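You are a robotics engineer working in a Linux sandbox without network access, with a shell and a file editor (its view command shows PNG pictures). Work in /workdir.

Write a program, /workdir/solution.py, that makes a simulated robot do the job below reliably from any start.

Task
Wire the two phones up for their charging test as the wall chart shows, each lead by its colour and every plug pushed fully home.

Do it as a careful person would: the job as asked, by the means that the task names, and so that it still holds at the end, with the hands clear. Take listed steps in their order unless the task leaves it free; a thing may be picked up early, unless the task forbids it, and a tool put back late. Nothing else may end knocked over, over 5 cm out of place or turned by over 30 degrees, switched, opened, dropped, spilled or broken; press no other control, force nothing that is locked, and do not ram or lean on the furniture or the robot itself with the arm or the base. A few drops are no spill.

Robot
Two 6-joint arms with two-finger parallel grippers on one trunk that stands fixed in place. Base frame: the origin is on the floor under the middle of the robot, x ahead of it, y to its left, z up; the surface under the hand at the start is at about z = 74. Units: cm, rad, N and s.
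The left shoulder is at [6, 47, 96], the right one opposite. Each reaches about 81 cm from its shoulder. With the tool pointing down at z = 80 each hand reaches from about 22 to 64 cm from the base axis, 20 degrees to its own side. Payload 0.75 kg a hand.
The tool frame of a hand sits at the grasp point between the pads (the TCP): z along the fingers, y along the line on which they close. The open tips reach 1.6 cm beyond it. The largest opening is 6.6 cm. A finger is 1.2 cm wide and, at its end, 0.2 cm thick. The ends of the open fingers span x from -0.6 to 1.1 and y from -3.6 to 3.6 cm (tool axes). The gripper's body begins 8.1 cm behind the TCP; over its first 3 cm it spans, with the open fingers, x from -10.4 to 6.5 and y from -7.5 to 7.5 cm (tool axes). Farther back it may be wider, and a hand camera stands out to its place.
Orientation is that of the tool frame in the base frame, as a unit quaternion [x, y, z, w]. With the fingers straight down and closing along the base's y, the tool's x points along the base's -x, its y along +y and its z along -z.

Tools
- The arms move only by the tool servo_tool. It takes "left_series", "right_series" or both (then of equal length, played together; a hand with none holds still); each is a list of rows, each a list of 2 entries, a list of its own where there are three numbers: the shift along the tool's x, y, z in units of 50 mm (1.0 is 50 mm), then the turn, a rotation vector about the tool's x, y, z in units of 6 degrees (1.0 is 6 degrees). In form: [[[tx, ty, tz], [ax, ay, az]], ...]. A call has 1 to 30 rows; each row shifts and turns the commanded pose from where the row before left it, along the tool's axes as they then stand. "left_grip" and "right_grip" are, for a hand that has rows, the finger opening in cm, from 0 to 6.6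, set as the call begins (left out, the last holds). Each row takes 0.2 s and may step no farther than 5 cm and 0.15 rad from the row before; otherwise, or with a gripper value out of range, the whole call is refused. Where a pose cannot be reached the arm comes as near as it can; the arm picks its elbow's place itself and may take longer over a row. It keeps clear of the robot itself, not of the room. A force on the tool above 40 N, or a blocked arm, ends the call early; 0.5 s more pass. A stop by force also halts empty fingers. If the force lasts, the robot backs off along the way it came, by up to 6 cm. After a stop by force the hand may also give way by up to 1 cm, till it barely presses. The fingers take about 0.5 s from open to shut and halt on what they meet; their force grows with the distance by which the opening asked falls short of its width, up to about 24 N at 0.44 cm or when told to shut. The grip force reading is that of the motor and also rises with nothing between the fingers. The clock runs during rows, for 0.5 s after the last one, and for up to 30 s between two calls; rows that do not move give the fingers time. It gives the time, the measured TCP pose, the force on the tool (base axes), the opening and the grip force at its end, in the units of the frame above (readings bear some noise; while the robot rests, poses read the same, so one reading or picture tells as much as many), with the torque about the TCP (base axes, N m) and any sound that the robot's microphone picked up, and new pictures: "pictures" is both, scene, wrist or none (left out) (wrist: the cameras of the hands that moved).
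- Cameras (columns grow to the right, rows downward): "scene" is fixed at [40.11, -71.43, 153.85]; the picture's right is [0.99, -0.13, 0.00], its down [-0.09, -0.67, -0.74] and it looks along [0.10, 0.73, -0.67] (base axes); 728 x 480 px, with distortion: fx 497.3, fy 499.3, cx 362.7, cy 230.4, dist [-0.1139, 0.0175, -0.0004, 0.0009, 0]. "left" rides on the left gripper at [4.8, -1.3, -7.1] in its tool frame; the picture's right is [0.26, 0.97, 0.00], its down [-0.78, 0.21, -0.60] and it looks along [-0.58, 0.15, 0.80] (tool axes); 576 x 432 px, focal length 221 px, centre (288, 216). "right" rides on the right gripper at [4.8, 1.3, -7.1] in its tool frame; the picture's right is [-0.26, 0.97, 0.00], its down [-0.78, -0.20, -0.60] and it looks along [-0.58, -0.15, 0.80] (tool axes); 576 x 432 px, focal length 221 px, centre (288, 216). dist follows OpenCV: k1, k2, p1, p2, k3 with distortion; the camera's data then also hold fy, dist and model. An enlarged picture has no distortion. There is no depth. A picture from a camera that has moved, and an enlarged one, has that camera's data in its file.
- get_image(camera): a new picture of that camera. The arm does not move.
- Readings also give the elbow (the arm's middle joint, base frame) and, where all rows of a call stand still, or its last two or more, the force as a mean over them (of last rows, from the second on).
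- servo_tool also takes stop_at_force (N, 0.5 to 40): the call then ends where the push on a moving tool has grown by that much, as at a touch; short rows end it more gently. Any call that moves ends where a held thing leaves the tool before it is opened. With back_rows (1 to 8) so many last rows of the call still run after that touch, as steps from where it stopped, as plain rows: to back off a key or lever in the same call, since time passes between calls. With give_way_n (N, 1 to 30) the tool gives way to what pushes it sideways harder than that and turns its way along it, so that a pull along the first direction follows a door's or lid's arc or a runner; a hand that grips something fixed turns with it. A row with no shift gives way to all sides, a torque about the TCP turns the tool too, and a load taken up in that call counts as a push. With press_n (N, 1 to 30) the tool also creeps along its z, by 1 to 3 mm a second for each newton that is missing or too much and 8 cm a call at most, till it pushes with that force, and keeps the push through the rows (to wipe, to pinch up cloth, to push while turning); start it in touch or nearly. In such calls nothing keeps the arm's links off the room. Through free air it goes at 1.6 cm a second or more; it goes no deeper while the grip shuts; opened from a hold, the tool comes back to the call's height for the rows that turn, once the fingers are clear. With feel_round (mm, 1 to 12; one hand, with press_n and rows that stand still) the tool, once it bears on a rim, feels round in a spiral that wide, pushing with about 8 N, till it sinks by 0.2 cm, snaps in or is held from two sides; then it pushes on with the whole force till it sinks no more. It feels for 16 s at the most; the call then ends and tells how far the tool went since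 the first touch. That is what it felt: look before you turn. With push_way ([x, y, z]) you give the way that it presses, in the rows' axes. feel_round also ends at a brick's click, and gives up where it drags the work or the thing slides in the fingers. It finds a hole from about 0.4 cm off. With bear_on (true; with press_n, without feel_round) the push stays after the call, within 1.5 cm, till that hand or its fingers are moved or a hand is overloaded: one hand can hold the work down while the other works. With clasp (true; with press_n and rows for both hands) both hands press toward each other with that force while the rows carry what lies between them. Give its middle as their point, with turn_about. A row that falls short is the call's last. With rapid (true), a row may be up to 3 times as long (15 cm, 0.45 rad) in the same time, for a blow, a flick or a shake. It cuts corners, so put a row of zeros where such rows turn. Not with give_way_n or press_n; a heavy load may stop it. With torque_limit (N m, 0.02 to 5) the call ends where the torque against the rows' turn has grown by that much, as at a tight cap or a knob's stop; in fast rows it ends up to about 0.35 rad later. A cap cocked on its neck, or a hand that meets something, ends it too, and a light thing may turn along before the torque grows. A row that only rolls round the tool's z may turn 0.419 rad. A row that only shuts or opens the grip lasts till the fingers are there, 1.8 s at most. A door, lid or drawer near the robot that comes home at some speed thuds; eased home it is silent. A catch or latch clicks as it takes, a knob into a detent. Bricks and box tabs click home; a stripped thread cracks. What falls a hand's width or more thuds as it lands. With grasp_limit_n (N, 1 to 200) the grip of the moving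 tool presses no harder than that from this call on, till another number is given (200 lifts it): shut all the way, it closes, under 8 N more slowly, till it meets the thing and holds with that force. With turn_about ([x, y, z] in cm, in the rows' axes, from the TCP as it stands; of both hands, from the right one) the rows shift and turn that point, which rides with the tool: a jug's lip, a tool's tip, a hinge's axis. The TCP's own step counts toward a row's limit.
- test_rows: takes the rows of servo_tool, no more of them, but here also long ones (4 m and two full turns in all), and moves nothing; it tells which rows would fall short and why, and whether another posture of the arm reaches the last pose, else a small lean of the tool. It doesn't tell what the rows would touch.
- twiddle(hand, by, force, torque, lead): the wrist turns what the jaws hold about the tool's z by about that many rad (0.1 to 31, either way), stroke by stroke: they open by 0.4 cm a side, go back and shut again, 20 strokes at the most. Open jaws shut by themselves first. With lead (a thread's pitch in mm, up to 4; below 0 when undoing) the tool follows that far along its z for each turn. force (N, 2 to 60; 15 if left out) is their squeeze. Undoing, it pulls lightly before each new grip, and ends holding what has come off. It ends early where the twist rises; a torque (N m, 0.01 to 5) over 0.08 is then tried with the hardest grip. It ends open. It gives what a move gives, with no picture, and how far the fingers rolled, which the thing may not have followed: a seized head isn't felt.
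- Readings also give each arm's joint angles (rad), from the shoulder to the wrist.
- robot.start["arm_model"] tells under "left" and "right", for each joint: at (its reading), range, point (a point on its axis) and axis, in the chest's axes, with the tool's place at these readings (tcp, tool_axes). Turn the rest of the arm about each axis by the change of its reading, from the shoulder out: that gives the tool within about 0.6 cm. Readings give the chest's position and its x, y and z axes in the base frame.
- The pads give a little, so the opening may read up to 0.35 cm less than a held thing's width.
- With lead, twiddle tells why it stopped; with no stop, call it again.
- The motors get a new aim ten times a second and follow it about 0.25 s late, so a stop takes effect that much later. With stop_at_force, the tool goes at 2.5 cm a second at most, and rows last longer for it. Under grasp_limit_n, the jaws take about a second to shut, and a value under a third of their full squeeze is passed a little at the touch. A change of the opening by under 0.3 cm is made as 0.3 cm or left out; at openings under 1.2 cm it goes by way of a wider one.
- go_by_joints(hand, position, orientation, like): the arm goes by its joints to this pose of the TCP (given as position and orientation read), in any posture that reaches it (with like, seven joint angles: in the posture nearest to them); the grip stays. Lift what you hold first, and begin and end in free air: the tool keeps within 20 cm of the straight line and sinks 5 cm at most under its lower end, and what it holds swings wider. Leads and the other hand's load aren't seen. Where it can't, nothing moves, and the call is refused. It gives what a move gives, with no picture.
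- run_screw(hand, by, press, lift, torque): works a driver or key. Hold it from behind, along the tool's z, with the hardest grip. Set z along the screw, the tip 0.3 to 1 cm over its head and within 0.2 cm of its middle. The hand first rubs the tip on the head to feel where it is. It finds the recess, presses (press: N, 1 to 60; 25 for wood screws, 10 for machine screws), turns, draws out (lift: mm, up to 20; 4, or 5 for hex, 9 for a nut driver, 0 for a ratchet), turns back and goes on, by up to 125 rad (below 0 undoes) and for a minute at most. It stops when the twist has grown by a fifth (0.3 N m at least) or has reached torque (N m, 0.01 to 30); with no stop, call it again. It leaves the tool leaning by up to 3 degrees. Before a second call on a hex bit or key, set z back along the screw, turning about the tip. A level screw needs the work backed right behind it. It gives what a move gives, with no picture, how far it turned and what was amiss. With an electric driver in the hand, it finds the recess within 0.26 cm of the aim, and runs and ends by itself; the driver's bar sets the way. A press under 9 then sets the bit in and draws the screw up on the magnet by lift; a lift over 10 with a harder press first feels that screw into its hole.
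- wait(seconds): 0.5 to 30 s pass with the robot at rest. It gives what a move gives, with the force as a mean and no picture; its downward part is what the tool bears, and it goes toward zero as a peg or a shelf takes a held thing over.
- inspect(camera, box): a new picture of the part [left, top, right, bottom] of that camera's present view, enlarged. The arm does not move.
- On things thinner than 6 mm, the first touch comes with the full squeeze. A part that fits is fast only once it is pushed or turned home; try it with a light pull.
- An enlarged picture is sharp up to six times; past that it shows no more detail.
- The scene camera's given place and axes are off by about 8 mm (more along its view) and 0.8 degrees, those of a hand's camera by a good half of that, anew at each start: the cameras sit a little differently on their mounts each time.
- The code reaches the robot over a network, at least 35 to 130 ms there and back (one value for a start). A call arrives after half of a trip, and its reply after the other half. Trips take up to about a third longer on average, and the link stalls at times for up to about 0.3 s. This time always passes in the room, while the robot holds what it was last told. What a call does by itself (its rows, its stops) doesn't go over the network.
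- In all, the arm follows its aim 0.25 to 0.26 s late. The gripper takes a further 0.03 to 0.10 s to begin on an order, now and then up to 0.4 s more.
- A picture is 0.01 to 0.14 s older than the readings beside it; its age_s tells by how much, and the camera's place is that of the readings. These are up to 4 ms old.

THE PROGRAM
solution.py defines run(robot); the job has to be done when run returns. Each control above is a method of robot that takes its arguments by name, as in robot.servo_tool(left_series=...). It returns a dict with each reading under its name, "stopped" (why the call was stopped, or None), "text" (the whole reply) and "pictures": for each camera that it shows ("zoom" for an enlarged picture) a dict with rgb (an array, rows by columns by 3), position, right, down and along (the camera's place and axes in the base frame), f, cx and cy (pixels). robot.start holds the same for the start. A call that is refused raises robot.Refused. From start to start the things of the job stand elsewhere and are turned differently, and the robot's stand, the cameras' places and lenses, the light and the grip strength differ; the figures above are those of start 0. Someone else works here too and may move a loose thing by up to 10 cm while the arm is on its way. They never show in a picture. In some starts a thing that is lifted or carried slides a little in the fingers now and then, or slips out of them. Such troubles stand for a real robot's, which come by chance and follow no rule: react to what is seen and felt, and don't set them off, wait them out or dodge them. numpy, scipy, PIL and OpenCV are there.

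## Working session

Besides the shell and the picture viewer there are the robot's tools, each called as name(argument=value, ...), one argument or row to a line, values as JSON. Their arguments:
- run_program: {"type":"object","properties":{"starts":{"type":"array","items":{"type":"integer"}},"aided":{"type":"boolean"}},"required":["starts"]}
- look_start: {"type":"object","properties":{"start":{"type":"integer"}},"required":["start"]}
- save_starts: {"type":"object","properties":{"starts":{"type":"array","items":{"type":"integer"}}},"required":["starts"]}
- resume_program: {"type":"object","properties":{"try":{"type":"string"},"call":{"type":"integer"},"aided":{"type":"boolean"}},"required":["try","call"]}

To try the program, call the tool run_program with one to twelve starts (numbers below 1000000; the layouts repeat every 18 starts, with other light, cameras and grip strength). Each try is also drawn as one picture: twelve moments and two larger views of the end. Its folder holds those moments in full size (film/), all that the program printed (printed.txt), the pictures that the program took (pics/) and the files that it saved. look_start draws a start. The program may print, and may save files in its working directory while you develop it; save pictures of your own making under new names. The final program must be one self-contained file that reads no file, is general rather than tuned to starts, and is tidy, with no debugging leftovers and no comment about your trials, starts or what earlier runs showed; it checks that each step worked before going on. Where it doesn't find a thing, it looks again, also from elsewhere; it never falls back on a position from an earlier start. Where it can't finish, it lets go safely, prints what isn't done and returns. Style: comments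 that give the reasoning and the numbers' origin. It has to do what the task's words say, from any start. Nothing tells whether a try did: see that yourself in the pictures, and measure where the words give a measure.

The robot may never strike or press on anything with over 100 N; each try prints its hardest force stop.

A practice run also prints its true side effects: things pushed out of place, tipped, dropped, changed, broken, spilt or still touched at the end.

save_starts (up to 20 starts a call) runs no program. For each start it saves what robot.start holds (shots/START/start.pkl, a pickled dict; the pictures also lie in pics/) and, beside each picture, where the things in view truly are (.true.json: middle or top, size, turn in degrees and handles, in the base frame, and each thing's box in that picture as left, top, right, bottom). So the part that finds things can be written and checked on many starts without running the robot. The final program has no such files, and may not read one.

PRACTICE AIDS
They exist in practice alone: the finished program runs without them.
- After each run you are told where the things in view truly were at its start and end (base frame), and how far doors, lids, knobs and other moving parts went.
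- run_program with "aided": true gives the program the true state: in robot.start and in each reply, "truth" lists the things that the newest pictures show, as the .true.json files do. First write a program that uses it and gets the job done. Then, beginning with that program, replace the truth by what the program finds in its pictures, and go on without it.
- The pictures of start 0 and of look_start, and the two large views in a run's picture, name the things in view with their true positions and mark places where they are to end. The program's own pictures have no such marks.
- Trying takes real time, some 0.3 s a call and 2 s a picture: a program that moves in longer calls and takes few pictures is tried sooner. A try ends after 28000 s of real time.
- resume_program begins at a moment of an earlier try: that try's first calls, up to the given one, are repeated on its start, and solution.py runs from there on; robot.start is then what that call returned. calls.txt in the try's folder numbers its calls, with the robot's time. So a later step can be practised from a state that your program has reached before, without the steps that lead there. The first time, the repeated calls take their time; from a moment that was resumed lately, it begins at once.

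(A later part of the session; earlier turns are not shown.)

```bash
cd /workdir && sed -n 280,315p src/50_hand.py; cat src/35_finding.py
```

```text
        play, fits = 5 / end.shape.tip, []
        trust = spread((0.4, 0.06, 0.06), (3, play, play))
        for out, sag, lean in [(0, 0, 0), *spots((0.1, 0.5 * end.shape.tip), (0, -2 * play), (-2 * play, 0, 2 * play))]:
            guess = self.socket(end) @ turn("z", lean) @ turn("y", sag) @ shift(x=-out)
            fits.append(fit_outline(view, end.outline_at_socket, guess, trust, 0.25, any_colour=True))
            if fits[-1].share > 0.85:
                break
        fit = max(fits, key=lambda fit: fit.share)
        keep(fit); note(self, "SEATED", end, six(inverse(self.socket(end)) @ fit.pose), fit.share, fit.count, self.fit)  #dev
        return inverse(self.socket(end)) @ fit.pose if fit.share > 0.55 else None

    # -- Taking a plug --------------------------------------------------------

    @staticmethod
    def hover(taking):
        """Back along the fingers from a grip: the camera sees little that is straight below the hand."""
        return shift(z=2.5) @ taking @ shift(z=-6.5)

    def taking_merit(self, taking):
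        """How good this pose is for taking a plug from the table: 1 at best, 0 or less if impossible."""
        merit = min(1.0, self.clearance(taking) / 2.0)
        return min(merit, self.ease_of(shift(z=8) @ self.hover(taking), self.hover(taking), taking)) if merit > 0 else 0.0

    def putting_merit(self, end, pitch):
        """The same for putting the plug in with a grip at this pitch. It sits best in the fingers at 56 degrees."""
        grip = end.grip(pitch)
        seated = self.socket(end) @ grip
        # Shut on a plug that is home, the fingers are 0.7 cm from the front at best; the rest should keep 2 cm off.
        merit = min(1.0, self.clearance(seated) / 0.7, self.clearance(shift(x=-2) @ seated, HAND_BALLS[BULKY]) / 2.0)
        if merit > 0:
            merit = min(merit, self.ease_of(self.lookout(end, inverse(grip)), shift(x=-6) @ seated, seated))
        return max(0.0, merit) * (1 - abs(pitch - 56) / 80) * (1 - abs(end.roll) / 120)

    def close_on(self, end, plug, grip, way, see):
        """Come along `way` to this grip on the plug and shut the fingers. see(pose) gives the plug's pose anew."""
        aim = pose(-2.2 * way) @ plug @ grip

# ---------------------------------------------------------------------------
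# Finding things roughly, by their colours.
# ---------------------------------------------------------------------------


def ramp(values, zero, one):
    return np.clip((values - zero) / (one - zero), 0, 1).astype(np.float32)


def colour_maps(view):
    """How surely each pixel has each colour, from 0 to 1.

    Colours are taken relative to the green mat, which cancels the camera's
    cast and exposure. In logs of r / g and b / g, greys lie 0.25 and 0.15
    above the mat; white is 0.5 lighter than it and black 0.6 darker.
    """
    logs = np.log(cv2.GaussianBlur(view.rgb, (0, 0), 0.6) + 4.0)
    redness, blueness, light = logs[..., 0] - logs[..., 1], logs[..., 2] - logs[..., 1], logs[..., 1]
    mat = (redness < -0.03) & (blueness < 0.0) & (redness + blueness < -0.25) & (light > np.log(40))
    if mat.sum() > 200:
        redness, blueness, light = (plane - np.median(plane[mat]) for plane in (redness, blueness, light))
        # Sunlight falls on parts of the mat, so lightness is taken against the mat close by.
        light = light - cv2.blur(light * mat, (41, 41)) / (cv2.blur(mat.astype(np.float32), (41, 41)) + 0.2)
    red = ramp(redness, 0.55, 0.9) * ramp(blueness, -0.5, -0.2)
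    blue = ramp(blueness - 0.5 * redness, 0.25, 0.6) * ramp(light, -1.3, -0.9)
    yellow = ramp(blueness, -0.3, -0.6) * ramp(redness, 0.15, 0.3)
    plain = (1 - red) * (1 - blue) * (1 - yellow)
    grey = plain * ramp(redness + blueness, 0.12, 0.26)
    return {"red": red, "blue": blue, "yellow": yellow, "mat": plain - grey,
            "white": grey * ramp(light, -0.2, 0.05), "black": grey * ramp(light, -0.1, -0.35)}


def open_view(view):
    """1 where the picture is not taken up by the fingers, else 0."""
    columns, rows = np.meshgrid(*(np.arange(1.5, size, 4) for size in view.size))
    points = view.eye + 40.0 * unit(view.rays(np.c_[columns.ravel(), rows.ravel()]))
    free = ~view.behind_fingers(points, 0.1).reshape(rows.shape)
    return cv2.resize(free.astype(np.float32), tuple(int(size) for size in view.size))


# Places on and before each device, with the colour that shows there.
DEVICE_COLOURS = {
    "meter": [("yellow", spots(0, np.linspace(-9, 9, 8), (1.3, 2.5))),
              ("yellow", spots((0.5, 6, 12), (-9, 0, 9), 9.6)),
              ("black", spots(0, (-7, -4.3, -1.5, 1.5, 4.3, 7), 7.34)),
              ("mat", spots((-2.5, -1), np.linspace(-11, 11, 8), 0))],
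    "supply": [("white", spots(0, (-5.2, 0, 5.2), (1.4, 2.6, 4.5, 7.3))),
               ("black", spots(0, (-4.2, -1.4, 1.4, 4.2), (9.8, 12.3))),
               ("red", spots(0, (-3.5, -2.5), (3.7, 4.3))),
               ("mat", spots((-2.5, -1), np.linspace(-7, 7, 6), 0))],
    "holder": [("white", spots(0, (2.5, 3.5, 4.5, 6.5, 7.5, 8.5), (3.8, 4.4))),
               ("blue", spots(0, (-2.5, -3.5, -4.5, -6.5, -7.5, -8.5), (3.8, 4.4))),
               ("black", spots((2.5, 5), (-7.5, -5.5, -3.5, 3.5, 5.5, 7.5), 4.7)),
               ("mat", spots((-2.5, -1), np.linspace(-10, 10, 6), 0))],
}


def rough_device(view, name):
    """The device's likeliest place on the bench, trying all to a centimetre and 5 degrees."""
    colours, free = colour_maps(view), open_view(view)
    places = spots(np.arange(36, 72.0), np.arange(-52, 52.0), TABLE)[:, None]
    best, found = -1.0, None
    for degrees in range(-40, 41, 5):
        score = 0.0
        for colour, points in DEVICE_COLOURS[name]:
            pixels = view.pixels(places + carry(turn("z", degrees), points))
            # A hidden spot speaks neither for nor against.
            seen = sample(free, pixels) * view.inside(pixels, 0)
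            score = score + np.mean(seen * sample(colours[colour], pixels) + 0.25 * (1 - seen), axis=1)
        if score.max() > best:
            best, found = score.max(), upright(*places[score.argmax(), 0], degrees)
    return found


def plug_stencil(degrees, cell):
    """Weights that answer to a plug seen from above: body and cord, and nothing round its nose."""
    steps = np.arange(-24, 25) * cell
    x, y = np.meshgrid(steps, steps, indexing="ij")
    along, across, _ = np.moveaxis(carry(turn("z", -degrees), np.dstack([x, y, 0 * x])), -1, 0)
    across = np.abs(across)
    parts = ((0.75, (np.abs(along) < 1.15) & (across < 0.52)),
             (0.25, (along < -1.5) & (along > -3.2) & (across < 0.2)),
             (-0.35, (along > 2.0) & (along < 3.4) & (across < 0.9)),
             (-0.35, (np.abs(along) < 1.5) & (across > 1.4) & (across < 1.9)),
             (-0.3, (along < -2.2) & (along > -3.2) & (across > 0.7) & (across < 1.3)))
    return sum(weight * part / part.sum() for weight, part in parts).astype(np.float32)


class Plan:
    """A whole picture's colours, redrawn as a plan of the bench."""

    CELL = 0.15

    def __init__(self, view):
        self.view = view
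        self.points = np.stack(np.meshgrid(np.arange(16, 68, self.CELL), np.arange(-58, 58, self.CELL),
                                           [TABLE + 0.5], indexing="ij"), -1)[:, :, 0]
        pixels = view.pixels(self.points)
        seen = sample(open_view(view), pixels) * view.inside(pixels, 0)
        self.colours = {name: (sample(plane, pixels) * seen).astype(np.float32)
                        for name, plane in colour_maps(view).items()}

    def plugs(self, colour, solids):
        """Poses (of the body's middle) where a loose plug of that colour may lie, likeliest first.

        `solids` are (face planes, pose) of known things: what shows there is no loose plug.
        """
        headings = np.arange(-180, 180, 10)
        answers = np.array([cv2.filter2D(self.colours[colour], -1, plug_stencil(degrees, self.CELL))
                            for degrees in headings])
        score = answers.max(0) * ramp(cv2.blur(self.colours["mat"], (35, 35)), 0.15, 0.45)
        peaks = (score >= cv2.dilate(score, np.ones((13, 13)))) & (score > (0.5 if colour == "black" else 0.62))
        found = []
        for i, j in sorted(np.argwhere(peaks), key=lambda peak: -score[tuple(peak)]):
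            if not any(self.view.behind(self.points[i, j][None], solid, where)[0] for solid, where in solids):
                found.append(upright(*self.points[i, j], headings[answers[:, i, j].argmax()]))
        return found

    def room(self, points):
        """For each point, how far (cm) the mat is seen to be bare all round it."""
        bare = (cv2.blur(self.colours["mat"], (3, 3)) > 0.6).astype(np.uint8)
        cells = (points[None, :, 1::-1] - self.points[0, 0, 1::-1]) / self.CELL
        return sample(cv2.distanceTransform(bare, cv2.DIST_L2, 5), cells)[0] * self.CELL



def crowded(view, shape, where):
    """Does another cord lie where the fingers would come down beside this plug, or on it?"""
    asides = np.linspace(0.25, 0.95, 5) + shape.width / 2
    points = carry(where, spots(np.linspace(-0.4 - shape.length, -0.2, 16), np.r_[asides, -asides], 0))
    points = points[~view.behind(points, shape.solids["body"], where, 0.15) & ~view.behind_fingers(points)]
    bare = sample(colour_maps(view)["mat"], view.pixels(points)[None]) > 0.4 if len(points) else True
    return np.mean(bare) < 0.95 or overlaid(view, shape, where)


def overlaid(view, shape, where):
    """Does a cord lie across the plug? Its top is of one colour; light and shade vary that by 0.2 (logs) at most."""
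    points = carry(where, spots(np.linspace(0.25 - shape.length, -0.3, 12), np.linspace(-0.3, 0.3, 7) * shape.width,
                                shape.height / 2))
    points = points[~view.behind_fingers(points, 0.05) & ~view.behind(points, shape.solids["sleeve"], where, 0.05)]
    if len(points) < 20:
        return False
    logs = np.log(sample(cv2.GaussianBlur(view.rgb, (0, 0), 2), view.pixels(points)[None])[0] + 12)
    logs -= np.median(logs, axis=0)
    return np.percentile(np.abs(logs - 0.6 * logs.mean(1, keepdims=True)).max(1), 85) > 0.36
```

```bash
cd /workdir && cat src/10_geom.py src/20_view.py
```

```text
import cv2
import numpy as np
from scipy.ndimage import gaussian_filter1d
from scipy.spatial import ConvexHull
from scipy.spatial.transform import Rotation

# ---------------------------------------------------------------------------
# Poses: 4 x 4 matrices, lengths in cm.
# ---------------------------------------------------------------------------


def pose(position=(0, 0, 0), axes=None):
    matrix = np.eye(4)
    matrix[:3, 3] = position
    if axes is not None:
        matrix[:3, :3] = axes
    return matrix


def shift(x=0.0, y=0.0, z=0.0):
    return pose((x, y, z))


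def turn(axis, degrees):
    return pose(axes=Rotation.from_euler(axis, degrees, degrees=True).as_matrix())


def inverse(matrix):
    axes = matrix[:3, :3].T
    return pose(-axes @ matrix[:3, 3], axes)


def carry(matrix, points):
    return np.asarray(points, float) @ matrix[:3, :3].T + matrix[:3, 3]


def carry_all(matrices, points):
    """A list of points as each of many poses carries it."""
    return points @ np.swapaxes(matrices[..., :3, :3], -1, -2) + matrices[..., None, :3, 3]


def twist(matrix):
    """A small pose as six numbers: its shift and its rotation vector."""
    return np.r_[matrix[:3, 3], Rotation.from_matrix(matrix[:3, :3]).as_rotvec()]


def untwist(six):
    return pose(six[:3], Rotation.from_rotvec(six[3:]).as_matrix())


def heading(matrix):
    """Direction of a frame's x axis seen from above, in degrees."""
    return float(np.degrees(np.arctan2(matrix[1, 0], matrix[0, 0])))


def upright(x, y, z, degrees):
    return shift(x, y, z) @ turn("z", degrees)


def turned(where, step, count, axis="z", about=(0, 0, 0)):
    """A pose, and then the same turned about one of its axes by up to `count` steps (degrees) to either side."""
    return [where @ pose(about) @ turn(axis, k * step) @ pose(np.negative(about))
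            for k in sorted(range(-count, count + 1), key=abs)]


def nearest(points, others):
    """For each point, how far off the nearest of the others is, seen from above."""
    return np.linalg.norm(points[..., None, :2] - others[:, :2], axis=-1).min(-1)


def hand_axes(pitch):
    """Tool axes with the fingers pointing along +x, `pitch` degrees downward."""
    return turn("y", 90.0 + pitch)


def unit(vectors):
    return vectors / (np.linalg.norm(vectors, axis=-1, keepdims=True) + 1e-12)


def spots(xs, ys, zs):
    """All points with one of these x, one of these y and one of these z."""
    return np.stack(np.meshgrid(xs, ys, zs), -1).reshape(-1, 3).astype(float)


def spread(cm, degrees):
    """Standard deviations of a pose along and about its own axes."""
    return np.r_[np.broadcast_to(cm, 3), np.radians(np.broadcast_to(degrees, 3))]


# ---------------------------------------------------------------------------
# Pictures, and fitting a known shape to their edges.
# ---------------------------------------------------------------------------

# Weights on (r, g, b) whose sum is higher inside an outline than outside it.
DARKER = (-0.33, -0.34, -0.33)
BRIGHTER = (0.33, 0.34, 0.33)
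LESS_GREEN = (0.0, -1.0, 0.0)
MORE_RED = (1.0, 0.0, 0.0)
REDDER = (0.8, -0.8, 0.0)
BLUER = (-0.7, -0.2, 0.9)
MORE_BLUE = (0.0, 0.0, 1.0)


class View:
    """A picture from a hand camera, with the poses of camera and tool."""

    def __init__(self, picture, tool, mount, opening):
        self.rgb = np.asarray(picture["rgb"], np.float32)
        self.f = picture["f"]
        # The given centre counts from the picture's corner, arrays from a pixel's middle.
        self.centre = np.array([picture["cx"], picture["cy"]]) - 0.5
        self.size = np.array(self.rgb.shape[1::-1])
        self.tool = tool
        self.camera = tool @ mount
        self.eye = self.camera[:3, 3]
        self.opening = opening

    def pixels(self, points):
        local = (np.asarray(points, float) - self.eye) @ self.camera[:3, :3]
        return self.centre + self.f * local[..., :2] / np.maximum(local[..., 2:], 0.1)

    def rays(self, pixels):
        flat = (np.asarray(pixels, float) - self.centre) / self.f
        return np.concatenate([flat, np.ones_like(flat[..., :1])], -1) @ self.camera[:3, :3].T

    def inside(self, pixels, margin=3):
        return np.all((pixels > margin) & (pixels < self.size - 1 - margin), axis=-1)

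    def behind(self, points, solid, where, margin=0.0):
        """Which points does a convex solid (its face planes, posed at `where`) hide?"""
        back = inverse(where)
        start = solid[:, :3] @ carry(back, self.eye) + solid[:, 3] - margin
        slope = carry(back, points) @ solid[:, :3].T + solid[:, 3] - margin - start
        with np.errstate(divide="ignore", invalid="ignore"):
            crossing = -start / slope
        enter = np.where(slope < 0, crossing, 0.0).max(-1)
        leave = np.where(slope > 0, crossing, 1.0).min(-1)
        return enter < np.minimum(leave, 1.0)

    def behind_fingers(self, points, margin=0.08):
        hidden = np.zeros(len(points), bool)
        for side in (-1, 1):
            where = self.tool @ shift(y=side * self.opening / 2)
            for solid in FINGER_SOLIDS[side]:
                hidden |= self.behind(points, solid, where, margin)
        return hidden

    def over_fingers(self, points, margin=0.08):
        """Which points show in the picture where a finger is, before it or behind it?"""
        return self.behind_fingers(self.eye + 40.0 * unit(points - self.eye), margin)


class Outline:
    """Points on a thing's edges, in its own frame.

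    Each has the edge's direction (the inside lies to its left, as the camera
    sees it), colour weights that tell inside from outside, and a part name.
    """

    def __init__(self, points, tangents, weights, part):
        self.points = np.asarray(points, float).reshape(-1, 3)
        self.tangents = np.broadcast_to(tangents, self.points.shape)
        self.weights = np.broadcast_to(weights, self.points.shape)
        self.parts = np.broadcast_to(part, len(self.points))

    def __add__(self, other):
        return Outline(*(np.concatenate([a, b]) for a, b in zip(self.columns(), other.columns())))

    def __getitem__(self, chosen):
        return Outline(*(column[chosen] for column in self.columns()))

    def columns(self):
        return self.points, self.tangents, self.weights, self.parts


def line(start, end, count, weights, part, span=(0.06, 0.94)):
    start, end = np.array(start, float), np.array(end, float)
    along = np.linspace(*span, count)[:, None]
    return Outline(start + along * (end - start), unit(end - start), weights, part)


def rectangle(y, z, width, height, counts, weights, part):
    """A rectangle about (y, z) on a front, which is the plane x = 0 seen from -x."""
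    corners = [(0, y + a * width / 2, z + b * height / 2) for a, b in ((1, -1), (-1, -1), (-1, 1), (1, 1))]
    sides = [line(corners[k], corners[(k + 1) % 4], counts[k % 2], weights, part, (0.12, 0.88))
             for k in range(4)]
    return sum(sides[1:], sides[0])


def circle(y, z, radius, count, weights, part):
    angle = np.arange(count) * 2 * np.pi / count
    zero = np.zeros(count)
    return Outline(np.c_[zero, y - radius * np.cos(angle), z + radius * np.sin(angle)],
                   np.c_[zero, np.sin(angle), np.cos(angle)], weights, part)


def normals_in(view, points, tangents):
    """Pixels of edge points, and the direction in the picture that leads outside."""
    pixels = view.pixels(points)
    along = unit(view.pixels(points + 0.01 * tangents) - pixels)
    return pixels, np.stack([-along[..., 1], along[..., 0]], -1)


def sample(image, pixels):
    """Values of an image at a 2-D array of pixel places."""
    return cv2.remap(image, np.asarray(pixels, np.float32), None, cv2.INTER_LINEAR,
                     borderMode=cv2.BORDER_REPLICATE)


def find_edges(view, pixels, normals, weights, reach, any_colour=False):
    """Along each normal, the offset of the likeliest edge, and whether there is one.

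    With `any_colour`, a step of any other kind than the expected one also counts, though less.
    """
    offsets = np.arange(-reach - 3, reach + 3.01, 0.5)
    across = pixels[:, None] + offsets[None, :, None] * normals[:, None]
    sideways = normals[:, None, ::-1] * (1, -1)
    profile = sum(sample(view.rgb, across + k * sideways) for k in (-1.5, -0.5, 0.5, 1.5)) / 4
    slopes = gaussian_filter1d(profile, 2.2, axis=1, order=1, mode="nearest")
    slope = np.einsum("nsk,nk->ns", slopes, weights)
    if any_colour:
        slope = np.minimum(slope, -0.6 * np.linalg.norm(slopes, axis=2))
    # Scaled so that a sharp step gives its height as a share of the local brightness.
    level = gaussian_filter1d(profile.max(2), 5, axis=1, mode="nearest").mean(1, keepdims=True)
    step = -6.5 * slope / (level + 15)
    peak = np.zeros(step.shape, bool)
    peak[:, 4:-4] = (step[:, 4:-4] >= step[:, 3:-5]) & (step[:, 4:-4] > step[:, 5:-3])
    peak &= step > 0.09
    merit = np.where(peak, np.sqrt(np.abs(step)) * np.exp(-0.5 * (offsets / reach) ** 2), 0)
    best = np.clip(merit.argmax(1), 1, len(offsets) - 2)
    before, top, after = (step[np.arange(len(best)), best + k] for k in (-1, 0, 1))
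    fraction = np.clip(0.5 * (before - after) / (before - 2 * top + after - 1e-9), -1, 1)
    return offsets[best] + 0.5 * fraction, merit.max(1) > 0


class Fit:
    """A fitted pose, with the count and the share of the edge points that agree with it."""

    def __init__(self, where, agree):
        self.pose = where
        self.count = int(agree.sum())
        self.share = self.count / max(1, len(agree))


def slide_outline(view, outline_of, guesses, reach, step, depths=(0,), any_colour=False):
    """The pose near one of the `guesses` whose outline best meets the picture's edges, by trying all.

    Each is shifted across the line of sight by up to `reach` in steps of
    `step`, and along it by each of `depths` (all cm). The likeliest guess comes first.
    """
    steps = np.arange(-round(reach / step), round(reach / step) + 1) * step
    best, found, image = -np.inf, guesses[0], None
    for rank, guess in enumerate(guesses):
        outline = outline_of(view, guess)
        outline = outline[view.inside(view.pixels(carry(guess, outline.points)), -60)]
        if len(outline.points) < 5:
            continue
        outline = outline[::1 + len(outline.points) // 100]
        points = carry(guess, outline.points)
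        if image is None:
            sight = points.mean(0) - view.eye
            right = unit(np.cross(sight, (0.01, 0, 1)))
            shifts = spots(steps, steps, depths) @ np.array([right, np.cross(unit(sight), right), unit(sight)])
            width = max(1.5, step * view.f / np.linalg.norm(sight))
            image = cv2.GaussianBlur(view.rgb, (0, 0), width / 2)
        normals = normals_in(view, points, outline.tangents @ guess[:3, :3].T)[1]
        pixels = view.pixels(points + shifts[:, None])
        inner, outer = sample(image, pixels - width * normals), sample(image, pixels + width * normals)
        contrast = np.sum((inner - outer) * outline.weights, 2)
        if any_colour:
            contrast = np.maximum(contrast, 0.6 * np.linalg.norm(inner - outer, axis=2))
        contrast /= np.maximum(inner, outer).max(2) + 15
        score = np.mean(np.clip(contrast, -0.25, 0.25) * view.inside(pixels), axis=1)
        # Where the picture leaves it open, as along parallel edges, the first guess should stand.
        score -= 0.007 * np.linalg.norm(shifts, axis=1) / reach + 0.001 * rank
        if score.max() > best:
            best, found = score.max(), pose(shifts[score.argmax()]) @ guess
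    return found


def fit_outline(view, outline_of, guess, deviation, reach, any_colour=False):
    """Move a thing from `guess` till its outline lies on the picture's edges.

    outline_of(view, pose) gives the edge points that can be seen. `deviation`
    says how well the guess is trusted; `reach` (cm) is how far from the
    outline edges are sought at first. It then shrinks to about two pixels.
    """
    where = guess
    for stage in (1.0, 0.6, 0.35, 0.2, 0.1, 0.0):
        outline = outline_of(view, where)
        outline = outline[view.inside(view.pixels(carry(where, outline.points)))]
        if not len(outline.points):
            return Fit(guess, np.array([], bool))
        points = carry(where, outline.points)
        pixels, normals = normals_in(view, points, outline.tangents @ where[:3, :3].T)
        span = max(2.5, stage * reach * view.f / np.median(np.linalg.norm(points - view.eye, axis=1)))
        offsets, found = find_edges(view, pixels, normals, outline.weights, span, any_colour)
        targets = pixels + offsets[:, None] * normals
        for _ in range(4):
            misses = np.sum((targets - view.pixels(carry(where, outline.points))) * normals, 1)
            rates = miss_rates(view, where, outline.points, normals)
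            # Cauchy weights drop stray edges. Neighbouring points err alike,
            # so each counts as if it were good to a pixel or so only.
            scale = max(0.6, span / 4)
            trust = found / (1 + (misses / scale) ** 2) / (2 * scale) ** 2
            information = np.diag(deviation ** -2.0) + (rates.T * trust) @ rates
            pull = rates.T @ (trust * misses) - twist(inverse(guess) @ where) / deviation ** 2
            where = where @ untwist(np.linalg.solve(information, pull))
    return Fit(where, found & (np.abs(misses) < 1.2))


def miss_rates(view, where, points, normals):
    """How fast each point moves along its normal (px) as the thing shifts and turns."""
    local = inverse(view.camera) @ where
    seen = carry(local, points)
    depth = np.maximum(seen[:, 2:], 0.1)
    gradient = np.c_[normals, -np.sum(normals * seen[:, :2], 1, keepdims=True) / depth] * view.f / depth
    gradient = gradient @ local[:3, :3]
    return np.c_[gradient, np.cross(points, gradient)]
```

```bash
cd /workdir && cat src/30_shapes.py src/40_arm.py
```

```text
# ---------------------------------------------------------------------------
# The shapes of the fingers, plugs and devices. The sizes were measured by
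# fitting these same shapes to enlarged pictures from several sides.
# ---------------------------------------------------------------------------

TABLE = 74.0

# A finger in tool axes, y counted outward from the pad. Its end is an edge
# along x; from there it widens and leans outward up to a round knuckle.
FINGER_NEAR, FINGER_FAR = (0.78, 0.0, 1.6), (-0.19, -0.01, 1.59)
FINGER_OUTER, FINGER_BACK, FINGER_SIDE = (0.78, 0.23, 1.6), (-2.66, 0.69, -5.21), (1.82, 2.43, -3.51)
FINGER_BLADE = [FINGER_NEAR, FINGER_FAR, FINGER_OUTER, (-0.19, 0.23, 1.59), FINGER_BACK, FINGER_SIDE,
                (1.9, 0.52, -3.7), (-2.66, 2.6, -5.21)]
FINGER_KNUCKLE = [(x, y, z) for y in (0.62, 2.6) for x, z in
                  ((1.9, -3.7), (2.75, -4.3), (3.0, -5.2), (2.4, -6.2), (2.4, -8.0), (-2.7, -8.0), (-2.7, -5.3))]
FINGER_SOLIDS = {side: [ConvexHull(np.multiply(corners, (1, side, 1))).equations
                        for corners in (FINGER_BLADE, FINGER_KNUCKLE)] for side in (-1, 1)}


def finger_outline(opening):
    """The straight edges of both fingers near their ends, in tool axes."""
    pieces = []
    for side in (-1, 1):
        for start, end, count, span in ((FINGER_OUTER, FINGER_SIDE, 14, (0.04, 0.6)),
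                                        (FINGER_FAR, FINGER_NEAR, 6, (0.2, 0.8)),
                                        (FINGER_BACK, FINGER_FAR, 18, (0.35, 0.96))):
            start, end = (np.multiply(np.add(p, (0, opening / 2, 0)), (1, side, 1)) for p in (start, end))
            piece = line(start, end, count, DARKER, "finger", span)
            piece.tangents = piece.tangents * -side
            pieces.append(piece)
    return sum(pieces[1:], pieces[0])


def rounded_section(x, width, height, radius):
    angles = (np.repeat(np.arange(4), 4) + np.tile(np.linspace(0, 1, 4), 4)) * np.pi / 2
    corners = np.repeat([(1, 1), (-1, 1), (-1, -1), (1, -1)], 4, axis=0)
    middle = corners * (width / 2 - radius, height / 2 - radius)
    return np.c_[np.full(16, x), middle + radius * np.c_[np.cos(angles), np.sin(angles)]]


class PlugShape:
    """A plug: a rounded body, a metal tip before it and a sleeve on the cord behind.

    Its frame lies in the middle of the shoulder, which meets the device when
    the plug is home; x points to the tip and y along the body's width.
    """

    SLEEVE = 0.9
    BEVEL = 0.04

    def __init__(self, name, length, width, height, radius, tip, tip_width, tip_height):
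        self.name, self.length, self.width, self.height, self.tip = name, length, width, height, tip
        self.round = tip_width == tip_height
        edge = self.BEVEL
        body = [rounded_section(x, width - 2 * less, height - 2 * less, radius - less)
                for x, less in ((0, edge), (-edge, 0), (edge - length, 0), (-length, edge))]
        metal = [rounded_section(x, tip_width - less, tip_height - less,
                                 0.499 * (tip_width - less) if self.round else 0.01)
                 for x, less in ((0, 0), (tip - 0.2, 0), (tip, 0.45 * tip_height))]
        sleeve = [rounded_section(x, size, size, 0.499 * size)
                  for x, size in ((-length, 0.73), (-length - self.SLEEVE, 0.53))]
        self.corners = {"body": np.vstack(body), "tip": np.vstack(metal), "sleeve": np.vstack(sleeve)}
        self.solids = {part: ConvexHull(corners).equations for part, corners in self.corners.items()}
        # Between the top and the back. It is bevelled, and so it serves to find the plug but not to measure it.
        self.rim = line((-length, radius - width / 2, height / 2), (-length, width / 2 - radius, height / 2), 14, 0.0, "rim")
        self.box = spots((-length - self.SLEEVE, tip), (-width / 2, width / 2), (-height / 2, height / 2))

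    def outline(self, view, where, weights):
        """The silhouette of body and sleeve. The metal mirrors its surroundings and is left out."""
        pieces = []
        for part in ("body", "sleeve"):
            corners = self.corners[part]
            pixels = view.pixels(carry(where, corners))
            ring = cv2.convexHull(pixels.astype(np.float32), returnPoints=False)[::-1, 0]
            if len(ring) < 3:
                continue
            # Points evenly spaced round the silhouette, as the picture shows it.
            ring = np.r_[ring, ring[0]]
            run = np.r_[0, np.cumsum(np.linalg.norm(np.diff(pixels[ring], axis=0), axis=1) + 1e-6)]
            places = np.linspace(0, run[-1], 90 if part == "body" else 36, endpoint=False)
            index = np.searchsorted(run, places, side="right") - 1
            start, end = corners[ring[index]], corners[ring[index + 1]]
            points = start + ((places - run[index]) / np.diff(run)[index])[:, None] * (end - start)
            far = view.eye + 200.0 * unit(carry(where, points) - view.eye)
            other = self.solids["sleeve" if part == "body" else "body"]
            keep = ~view.behind(far, other, where, 0.03) & ~view.behind(far, self.cord(), where)
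            keep &= ~view.behind(carry(where, points), self.solids["tip"], where, -0.02)
            names = np.where(points[:, 0] > -0.1, "shoulder", part)
            pieces.append(Outline(points, unit(end - start), weights, names)[keep])
        return sum(pieces, Outline([], (1, 0, 0), weights, "body"))

    def cord(self):
        """Face planes of the first centimetre of cord, 0.4 cm thick, behind the sleeve."""
        back = self.length + self.SLEEVE
        return np.array([(1, 0, 0, back), (-1, 0, 0, -back - 1.0), (0, 1, 0, -0.21), (0, -1, 0, -0.21),
                         (0, 0, 1, -0.21), (0, 0, -1, -0.21)], float)


BANANA = PlugShape("banana", 2.8, 1.1, 1.1, 0.23, 1.6, 0.4, 0.4)
WIDE = PlugShape("wide USB", 2.7, 1.7, 0.96, 0.21, 0.9, 1.2, 0.45)
SMALL = PlugShape("small USB", 2.4, 1.3, 0.81, 0.18, 0.65, 0.84, 0.27)

PLUG_WEIGHTS = {"black": LESS_GREEN, "red": REDDER, "blue": BLUER, "white": MORE_BLUE}

# A device's frame lies on the table under the middle of its front, with x
# pointing into the device and z up. Sockets are given as (y, z) on the front.
SOCKETS = {
    "supply": {"MINUS": (3.0, 4.0), "PLUS": (-3.0, 4.0)},
    "meter": {"MINUS": (7.6, 4.0), "PLUS": (3.04, 4.0), "OUT A": (-2.85, 4.0), "OUT B": (-7.6, 4.0)},
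    "holder": {"white phone": (5.5, 4.0), "blue phone": (-5.5, 4.0)},
}


# Depth, half width and height of each device.
DEVICE_SIZES = {"supply": (19.6, 6.3, 15.0), "meter": (14.0, 10.0, 9.6), "holder": (15.2, 11.0, 4.7)}


def box_solid(low, high):
    return np.c_[np.vstack([np.eye(3), -np.eye(3)]), np.r_[np.negative(high), low]]


DEVICE_BOXES = {name: [box_solid((0, -half, 0), (depth, half, height))]
                for name, (depth, half, height) in DEVICE_SIZES.items()}
# The supply's two knobs stand out above its sockets, and must not be touched.
DEVICE_BOXES["supply"] += [box_solid((-1.3, y - 0.9, 6.4), (0, y + 0.9, 8.2)) for y in (-3, 3)]


def banana_socket(y, z, name):
    return circle(y, z, 0.75, 24, LESS_GREEN, name) + circle(y, z, 0.24, 8, DARKER, name)


def meter_outline():
    outline = line((0.1, 10, 0.55), (0.1, -10, 0.55), 30, MORE_RED, "case")
    for name, (y, z) in SOCKETS["meter"].items():
        outline += (rectangle(y, z, 1.33, 0.57, (8, 4), DARKER, name) if name.startswith("OUT")
                    else banana_socket(y, z, name))
    for y in (4.3, -4.3):
        outline += rectangle(y, 7.34, 7.6, 1.82, (12, 4), DARKER, "display")
    return outline


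def supply_outline():
    corners = [(0, 6.1, 14.8), (0, 6.1, 0.6), (0, -6.1, 0.6), (0, -6.1, 14.8)]
    outline = rectangle(0, 9.8, 10.0, 2.0, (12, 4), DARKER, "display")
    outline += rectangle(0, 12.32, 10.0, 2.2, (12, 4), DARKER, "display")
    for start, end in zip(corners, corners[1:]):
        outline += line(start, end, 20, BRIGHTER, "case")
    for name, (y, z) in SOCKETS["supply"].items():
        outline += banana_socket(y, z, name)
    return outline


def holder_outline():
    # The base is taken at the shine on its top edge: its foot is lost in its shadow.
    outline = line((0.63, 10.9, 1.32), (0.63, -10.9, 1.32), 30, BRIGHTER, "case")
    outline += line((3.4, 10.9, 1.37), (0.7, 10.9, 1.37), 6, LESS_GREEN, "case")
    outline += line((0.7, -10.9, 1.37), (3.4, -10.9, 1.37), 6, LESS_GREEN, "case")
    for (name, (y, z)), weights in zip(SOCKETS["holder"].items(), (BRIGHTER, BLUER)):
        outline += rectangle(y, z, 0.96, 0.36, (8, 4), DARKER, name)
        outline += line((0, y + 2.6, 3.41), (0, y - 2.6, 3.41), 14, weights, "case")
        screen = [(0.43, y + 3.34, 4.71), (0.43, y - 3.34, 4.71), (14.75, y - 3.34, 4.71), (14.75, y + 3.34, 4.71)]
        for k, count in enumerate((14, 14, 8, 14)):
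            outline += line(screen[k], screen[(k + 1) % 4], count, np.negative(weights), "display", (0.1, 0.9))
    return outline


DEVICE_OUTLINES = {"meter": meter_outline(), "supply": supply_outline(), "holder": holder_outline()}


# ---------------------------------------------------------------------------
# The arms.
# ---------------------------------------------------------------------------

JOINTS = [0, 1, 3, 4, 5, 6]  # the third of the seven readings belongs to no joint
FULL_OPEN = 6.6
STILL = [[0.0, 0.0, 0.0], [0.0, 0.0, 0.0]]
# N m per rad: force readings against the joints' lag, with the tool held fast.
STIFFNESS = np.array([77.0, 210.0, 160.0, 50.0, 95.0, 12.0])
# Friction leaves a joint 5 to 15 mrad behind its command. A run-up of three
# times that is sure to take up the lag from one side.
RUN_UP = np.array([0.02, 0.045, 0.045, 0.02, 0.025, 0.025])


def camera_pose(picture):
    axes = np.column_stack([picture["right"], picture["down"], picture["along"]])
    return pose(picture["position"], Rotation.from_matrix(axes).as_matrix())


class Chain:
    """An arm's kinematics, from robot.start["arm_model"]."""

    def __init__(self, start, side):
        model = start["arm_model"][side]
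        chest = pose(start["chest position"], np.transpose(start["chest axes"]))
        self.at = np.array(model["at"])[JOINTS]
        self.limits = np.array(model["range"])[JOINTS]
        self.points = carry(chest, model["point"])[JOINTS]
        self.axes = unit(np.array(model["axis"])[JOINTS] @ chest[:3, :3].T)
        self.tool = chest @ pose(model["tcp"], Rotation.from_matrix(np.transpose(model["tool_axes"])).as_matrix())

    def forward(self, angles):
        """The tool's pose, and how it shifts and turns (base axes) with each joint."""
        turns = Rotation.from_rotvec(self.axes * (angles - self.at)[:, None]).as_matrix()
        moved, points, axes = np.eye(4), [], []
        for point, axis, matrix in zip(self.points, self.axes, turns):
            points.append(carry(moved, point))
            axes.append(moved[:3, :3] @ axis)
            moved = moved @ pose(point - matrix @ point, matrix)
        tool = moved @ self.tool
        return tool, np.vstack([np.cross(axes, tool[:3, 3] - np.array(points)).T, np.transpose(axes)])

    def solve(self, target, angles):
        """Joint angles near `angles` that give the target, or None."""
        scale = np.array([1, 1, 1, 20, 20, 20.0])  # a radian counts like the hand's length
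        for _ in range(40):
            tool, rates = self.forward(angles)
            miss = difference(tool, target) * scale
            if np.abs(miss).max() < 0.005:
                return angles
            rates = rates * scale[:, None]
            step = np.linalg.solve(rates.T @ rates + 0.02 * np.eye(6), rates.T @ miss)
            angles = angles + step * min(1.0, 0.3 / np.abs(step).max())
        return None

    def posture(self, target, near):
        """Joint angles for the target with the wrist bent as at the start, or None.

        The same pose can be had with the forearm spun half round and the
        wrist bent the other way. Keeping to one of the two, the wrist never
        has to pass through straight, where the arm cannot follow.
        """
        angles = self.solve(target, near)
        if angles is None:
            return None
        if angles[4] < 0:
            angles = angles * (1, 1, 1, 1, -1, 1) + (0, 0, 0, np.pi, 0, np.pi)
        return self.solve(target, (angles + np.pi) % (2 * np.pi) - np.pi)

    def ease(self, angles):
        """1 for a posture well off the joints' limits, the stretched elbow and the straight wrist; 0 or less at them."""
        if angles is None:
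            return 0.0
        room = np.minimum(angles - self.limits[:, 0], self.limits[:, 1] - angles).min()
        return min(1.0, (room - 0.05) / 0.25, (angles[2] - 0.3) / 0.5, (angles[4] - 0.1) / 0.3)

    def glide(self, start, end, step):
        """Poses between two postures: the TCP goes straight, and the wrist's joints turn evenly."""
        first, last = (self.forward(angles)[0][:3, 3] for angles in (start, end))
        count = int(np.ceil(max(np.linalg.norm(last - first) / step, np.abs(end - start).max() / 0.16)))
        freedom = np.array([1, 1, 1, 0.02, 0.02, 0])
        poses = []
        for share in np.arange(1, count) / max(count, 1):
            angles = start + share * (end - start)
            for _ in range(3):
                tool, rates = self.forward(angles)
                rates = rates[:3] * freedom
                miss = first + share * (last - first) - tool[:3, 3]
                angles = angles + freedom * (rates.T @ np.linalg.solve(rates @ rates.T + np.eye(3), miss))
            poses.append(self.forward(angles)[0])
        return poses


def difference(start, end):
    """Shift and turn from one pose to another, in base axes."""
    return np.r_[end[:3, 3] - start[:3, 3], Rotation.from_matrix(end[:3, :3] @ start[:3, :3].T).as_rotvec()]


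def displaced(start, six):
    return pose(start[:3, 3] + six[:3], Rotation.from_rotvec(six[3:]).as_matrix() @ start[:3, :3])


def route(start, targets, step):
    """Poses on the straight ways from target to target, at most `step` cm and 0.14 rad apart."""
    poses = [start]
    for target in targets:
        last, way = poses[-1], difference(poses[-1], target)
        count = int(np.ceil(max(np.linalg.norm(way[:3]) / step, np.linalg.norm(way[3:]) / 0.14, 1)))
        poses += [displaced(last, way * (k + 1) / count) for k in range(count)]
    return poses[1:]


class Setback(Exception):
    """A step did not work; the text says which."""


class Miss(Setback):
    """One try at a socket did not work; another can be made with the same grip."""


class Arm:
    """One arm with its camera. `aim` is the commanded pose, `tool` the measured one."""

    def __init__(self, robot, side):
        self.robot, self.side = robot, side
        self.chain = Chain(robot.start, side)
        self.read(robot.start)
        self.aim = self.tool
        self.told_mount = inverse(self.tool) @ camera_pose(robot.start["pictures"][side])
        self.mount = self.told_mount
        self.mend = np.eye(4)  # what the readings are known to be off by, as long as the arm stays where it is
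        self.twin = None  # the other arm
        self.sounds = []

    def read(self, reply):
        side = self.side
        self.tool = pose(reply[side + "_position"], Rotation.from_quat(reply[side + "_orientation"]).as_matrix())
        self.angles = np.array(reply[side + "_joint angles"])[JOINTS]
        self.load = np.r_[reply.get(side + "_mean force", reply[side + "_wrist_force"]), reply[side + "_torque"]]
        self.opening = reply[side + "_grip_width"]

    def play(self, poses, grip=None, rest=0):
        """Command these poses, and then `rest` rows that stand still. True if it ran to its end."""
        rows, last, self.mend = [], self.aim, np.eye(4)
        for target in route(last, poses, 4.5):
            step = twist(inverse(last) @ target)
            rows.append([(step[:3] / 5.0).tolist(), (np.degrees(step[3:]) / 6.0).tolist()])
            last = target
        rows += [STILL] * rest
        options = {} if grip is None else {self.side + "_grip": float(grip)}
        for first in range(0, len(rows), 30):
            try:
                reply = self.robot.servo_tool(**{self.side + "_series": rows[first:first + 30]}, **options)
            except self.robot.Refused as refusal:
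                raise Setback(f"a move was refused ({refusal})") from refusal
            self.read(reply)
            self.twin.read(reply)
            self.sounds += [text for text in reply["text"].splitlines() if text.startswith("heard")]
            if reply["stopped"] or "out of reach" in reply["text"]:
                # A stop makes both arms forget their aims.
                self.aim, self.twin.aim = self.tool, self.twin.tool
                return False
        self.aim = last
        # In free air the tool stays within 1.5 cm of its aim. If not, the reckoning of the aim has slipped.
        if np.linalg.norm(self.load[:3]) < 7:
            pulling = self.sprung(self.tool, -self.load)
            if np.linalg.norm(difference(pulling, self.aim)[:3]) > 2.0:
                note(self, "RESYNC", difference(pulling, self.aim)[:3])  #dev
                self.aim = pulling
        return True

    def move(self, *targets, step=1.5, **options):
        """Short straight moves, `step` cm a row."""
        return self.play(route(self.aim, targets, step), **options)

    def travel(self, *targets, step=3.5, **options):
        """Long moves through free air, in which the hand may turn a lot."""
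        poses, angles = [], self.chain.solve(self.aim, self.angles)
        for target in targets:
            goal = self.chain.posture(target, self.angles if angles is None else angles)
            if angles is None or goal is None:
                poses += route((poses or [self.aim])[-1], [target], step)
            else:
                poses += self.chain.glide(angles, goal, step) + [target]
            angles = goal
        return self.play(poses, **options)

    def joints_for(self, target):
        angles = self.chain.solve(target, self.angles)
        if angles is None:
            raise Setback("the place is out of reach")
        return angles

    def arrive(self, aim, way, distance):
        """Come to `aim` along the direction `way`, from `distance` cm before it.

        Each joint comes briskly and always from the same side. Its lag is then
        the same each time, to a millimetre at the tool, and so an error that
        was seen after one arrival can be taken off the next aim. Joints that
        the way itself hardly turns get a run-up, which is over by halfway.
        """
        angles = self.joints_for(aim)
        travel = np.linalg.solve(self.chain.forward(angles)[1], np.r_[way * distance, 0, 0, 0])
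        extra = np.sign(travel + 0.002) * np.maximum(RUN_UP - 0.6 * np.abs(travel), 0)
        poses = [self.chain.forward(angles - travel * left - extra * run_up)[0]
                 for left, run_up in ((1, 1), (1, 1), (0.8, 0.5), (0.6, 0.1), (0.4, 0), (0.2, 0))]
        return self.move(*poses, aim, step=2.5, rest=3)

    def sprung(self, aim, wrench):
        """The aim at which the soft joints press with `wrench` (N, N m) more than at `aim`.

        A plain step ahead would press mostly along the arm, not along the step.
        """
        angles = self.chain.solve(aim, self.angles)
        if angles is None:
            raise Setback("the place is out of reach")
        torques = self.chain.forward(self.angles)[1].T @ (wrench * (0.01, 0.01, 0.01, 1, 1, 1))
        return self.chain.forward(angles + torques / STIFFNESS)[0]

    def wrench(self, point, force):
        """A force at a point, as force and torque about the TCP."""
        return np.r_[force, np.cross(point - self.tool[:3, 3], force) / 100.0]

    def relax(self):
        """Stop pressing, so that the hand does not spring when it comes free."""
        for _ in range(3):
            if np.linalg.norm(self.load[:3]) > 5:
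                self.move(self.sprung(self.aim, self.load), rest=2)

    def view_of(self, picture):
        return View(picture, self.mend @ camera_pose(picture) @ inverse(self.told_mount), self.mount, self.opening)

    def picture(self):
        return self.robot.get_image(camera=self.side)["pictures"][self.side]

    def look_at(self, points, margin=0.0):
        """An enlarged picture that holds these points, and `margin` cm round them."""
        whole = self.robot.start["pictures"][self.side]
        view = View(whole, self.mend @ self.tool, self.mount, self.opening)
        points = np.reshape(points, (-1, 3))
        pixels = view.pixels(points)
        border = margin * view.f / np.linalg.norm(points - view.eye, axis=1).min()
        zoom = np.clip(np.min(view.size / (np.ptp(pixels, axis=0) + 2 * border + 1)), 1.0, 6.0)
        if zoom < 1.1:
            return self.view_of(self.picture())
        half = np.ceil(view.size[0] / zoom / 8) * np.array([4, 3])
        middle = np.round(np.clip((pixels.min(0) + pixels.max(0)) / 2, half, view.size - half))
        box = [int(value) for value in np.r_[middle - half, middle + half]]
        return self.view_of(self.robot.inspect(camera=self.side, box=box)["pictures"]["zoom"])

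    def calibrate(self, picture):
        """Find where the camera truly sits, from the fingers in its picture."""
        view = View(picture, np.eye(4), self.told_mount, self.opening)
        outline = finger_outline(self.opening)
        # The mount is off by some millimetres: try shifts of up to 1.3 cm, then fit.
        steps = np.arange(-1.3, 1.31, 0.1)
        shifts = np.stack(np.meshgrid(steps, steps, steps[::2]), -1).reshape(-1, 1, 3)
        pixels, normals = normals_in(view, outline.points + shifts, outline.tangents)
        level = np.log(cv2.GaussianBlur(view.rgb.mean(2), (0, 0), 1.5) + 10)
        contrast = sample(level, pixels + 2.5 * normals) - sample(level, pixels - 2.5 * normals)
        best = pose(shifts[np.clip(contrast, -0.5, 0.5).sum(1).argmax(), 0])
        fit = fit_outline(view, lambda *_: outline, best, spread(0.5, 0.35), 0.25)
        self.mount = inverse(fit.pose) @ self.told_mount
```

```bash
cd /workdir && cat tools/top.py; ls tools; ls runs 2>/dev/null | tail; ls
```

```text
import json,cv2,numpy as np,sys
S=5.0
def P(x,y): return (int((50-y)*S),int((72-x)*S))
tiles=[]
COL={'red':(0,0,220),'black':(0,0,0),'blue':(220,80,0),'white':(255,255,255)}
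for s in range(18):
    j=json.load(open(f'/workdir/shots/{s}/pics/000_scene.json')); im=cv2.imread(f'/workdir/shots/{s}/pics/000_scene.png')
    K=np.array([[j['f'],0,j['cx']],[0,j.get('fy',j['f']),j['cy']],[0,0,1]]); R=np.array([j['right'],j['down'],j['along']]); 
    v,u=np.mgrid[0:int(52*S),0:int(92*S)]
    pts=np.stack([72-v/S,46-u/S,74.3+0*u],-1).reshape(-1,3).astype(float)
    px=cv2.projectPoints((pts-j['position'])@R.T,np.zeros(3),np.zeros(3),K,np.array(j['dist'],float))[0].reshape(u.shape+(2,)).astype('f4')
    t=cv2.remap(im,px,None,cv2.INTER_CUBIC); cv2.putText(t,str(s),(4,18),0,0.6,(0,255,255),2); tiles.append(t)
im=np.vstack([np.hstack(tiles[i:i+3]) for i in range(0,18,3)]); cv2.imwrite('/workdir/view/a.png',im); print(im.shape)
__pycache__
base.py
build.sh
bundle.py
dev.py
dv.py
ed.py
ef.py
exp10.py
exp11.py
exp12.py
exp7.py
exp8.py
exp9.py
final.sh
holderm.py
holderm2.py
kfit.py
kin.py
lg.py
lint.py
mkset.py
mont.py
off.py
plugm.py
replay13.py
seat.py
seq.py
sets.py
sm.sh
t_chroma.py
t_col.py
t_find.py
t_grip.py
t_held.py
t_hold.py
t_lying.py
t_plan.py
t_tip.py
t_top.py
top.py
tt.py
tw.py
tx.py
021_start0
022_start0
023_start0
024_start0
025_start0
026_start0
027_start0
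027_start1
027_start14
027_start5
__pycache__
exp1.py
exp3.py
exp4.py
exp5.py
exp6.py
old
pics
runs
sets
shots
solution.py
src
start0
tools
view
```

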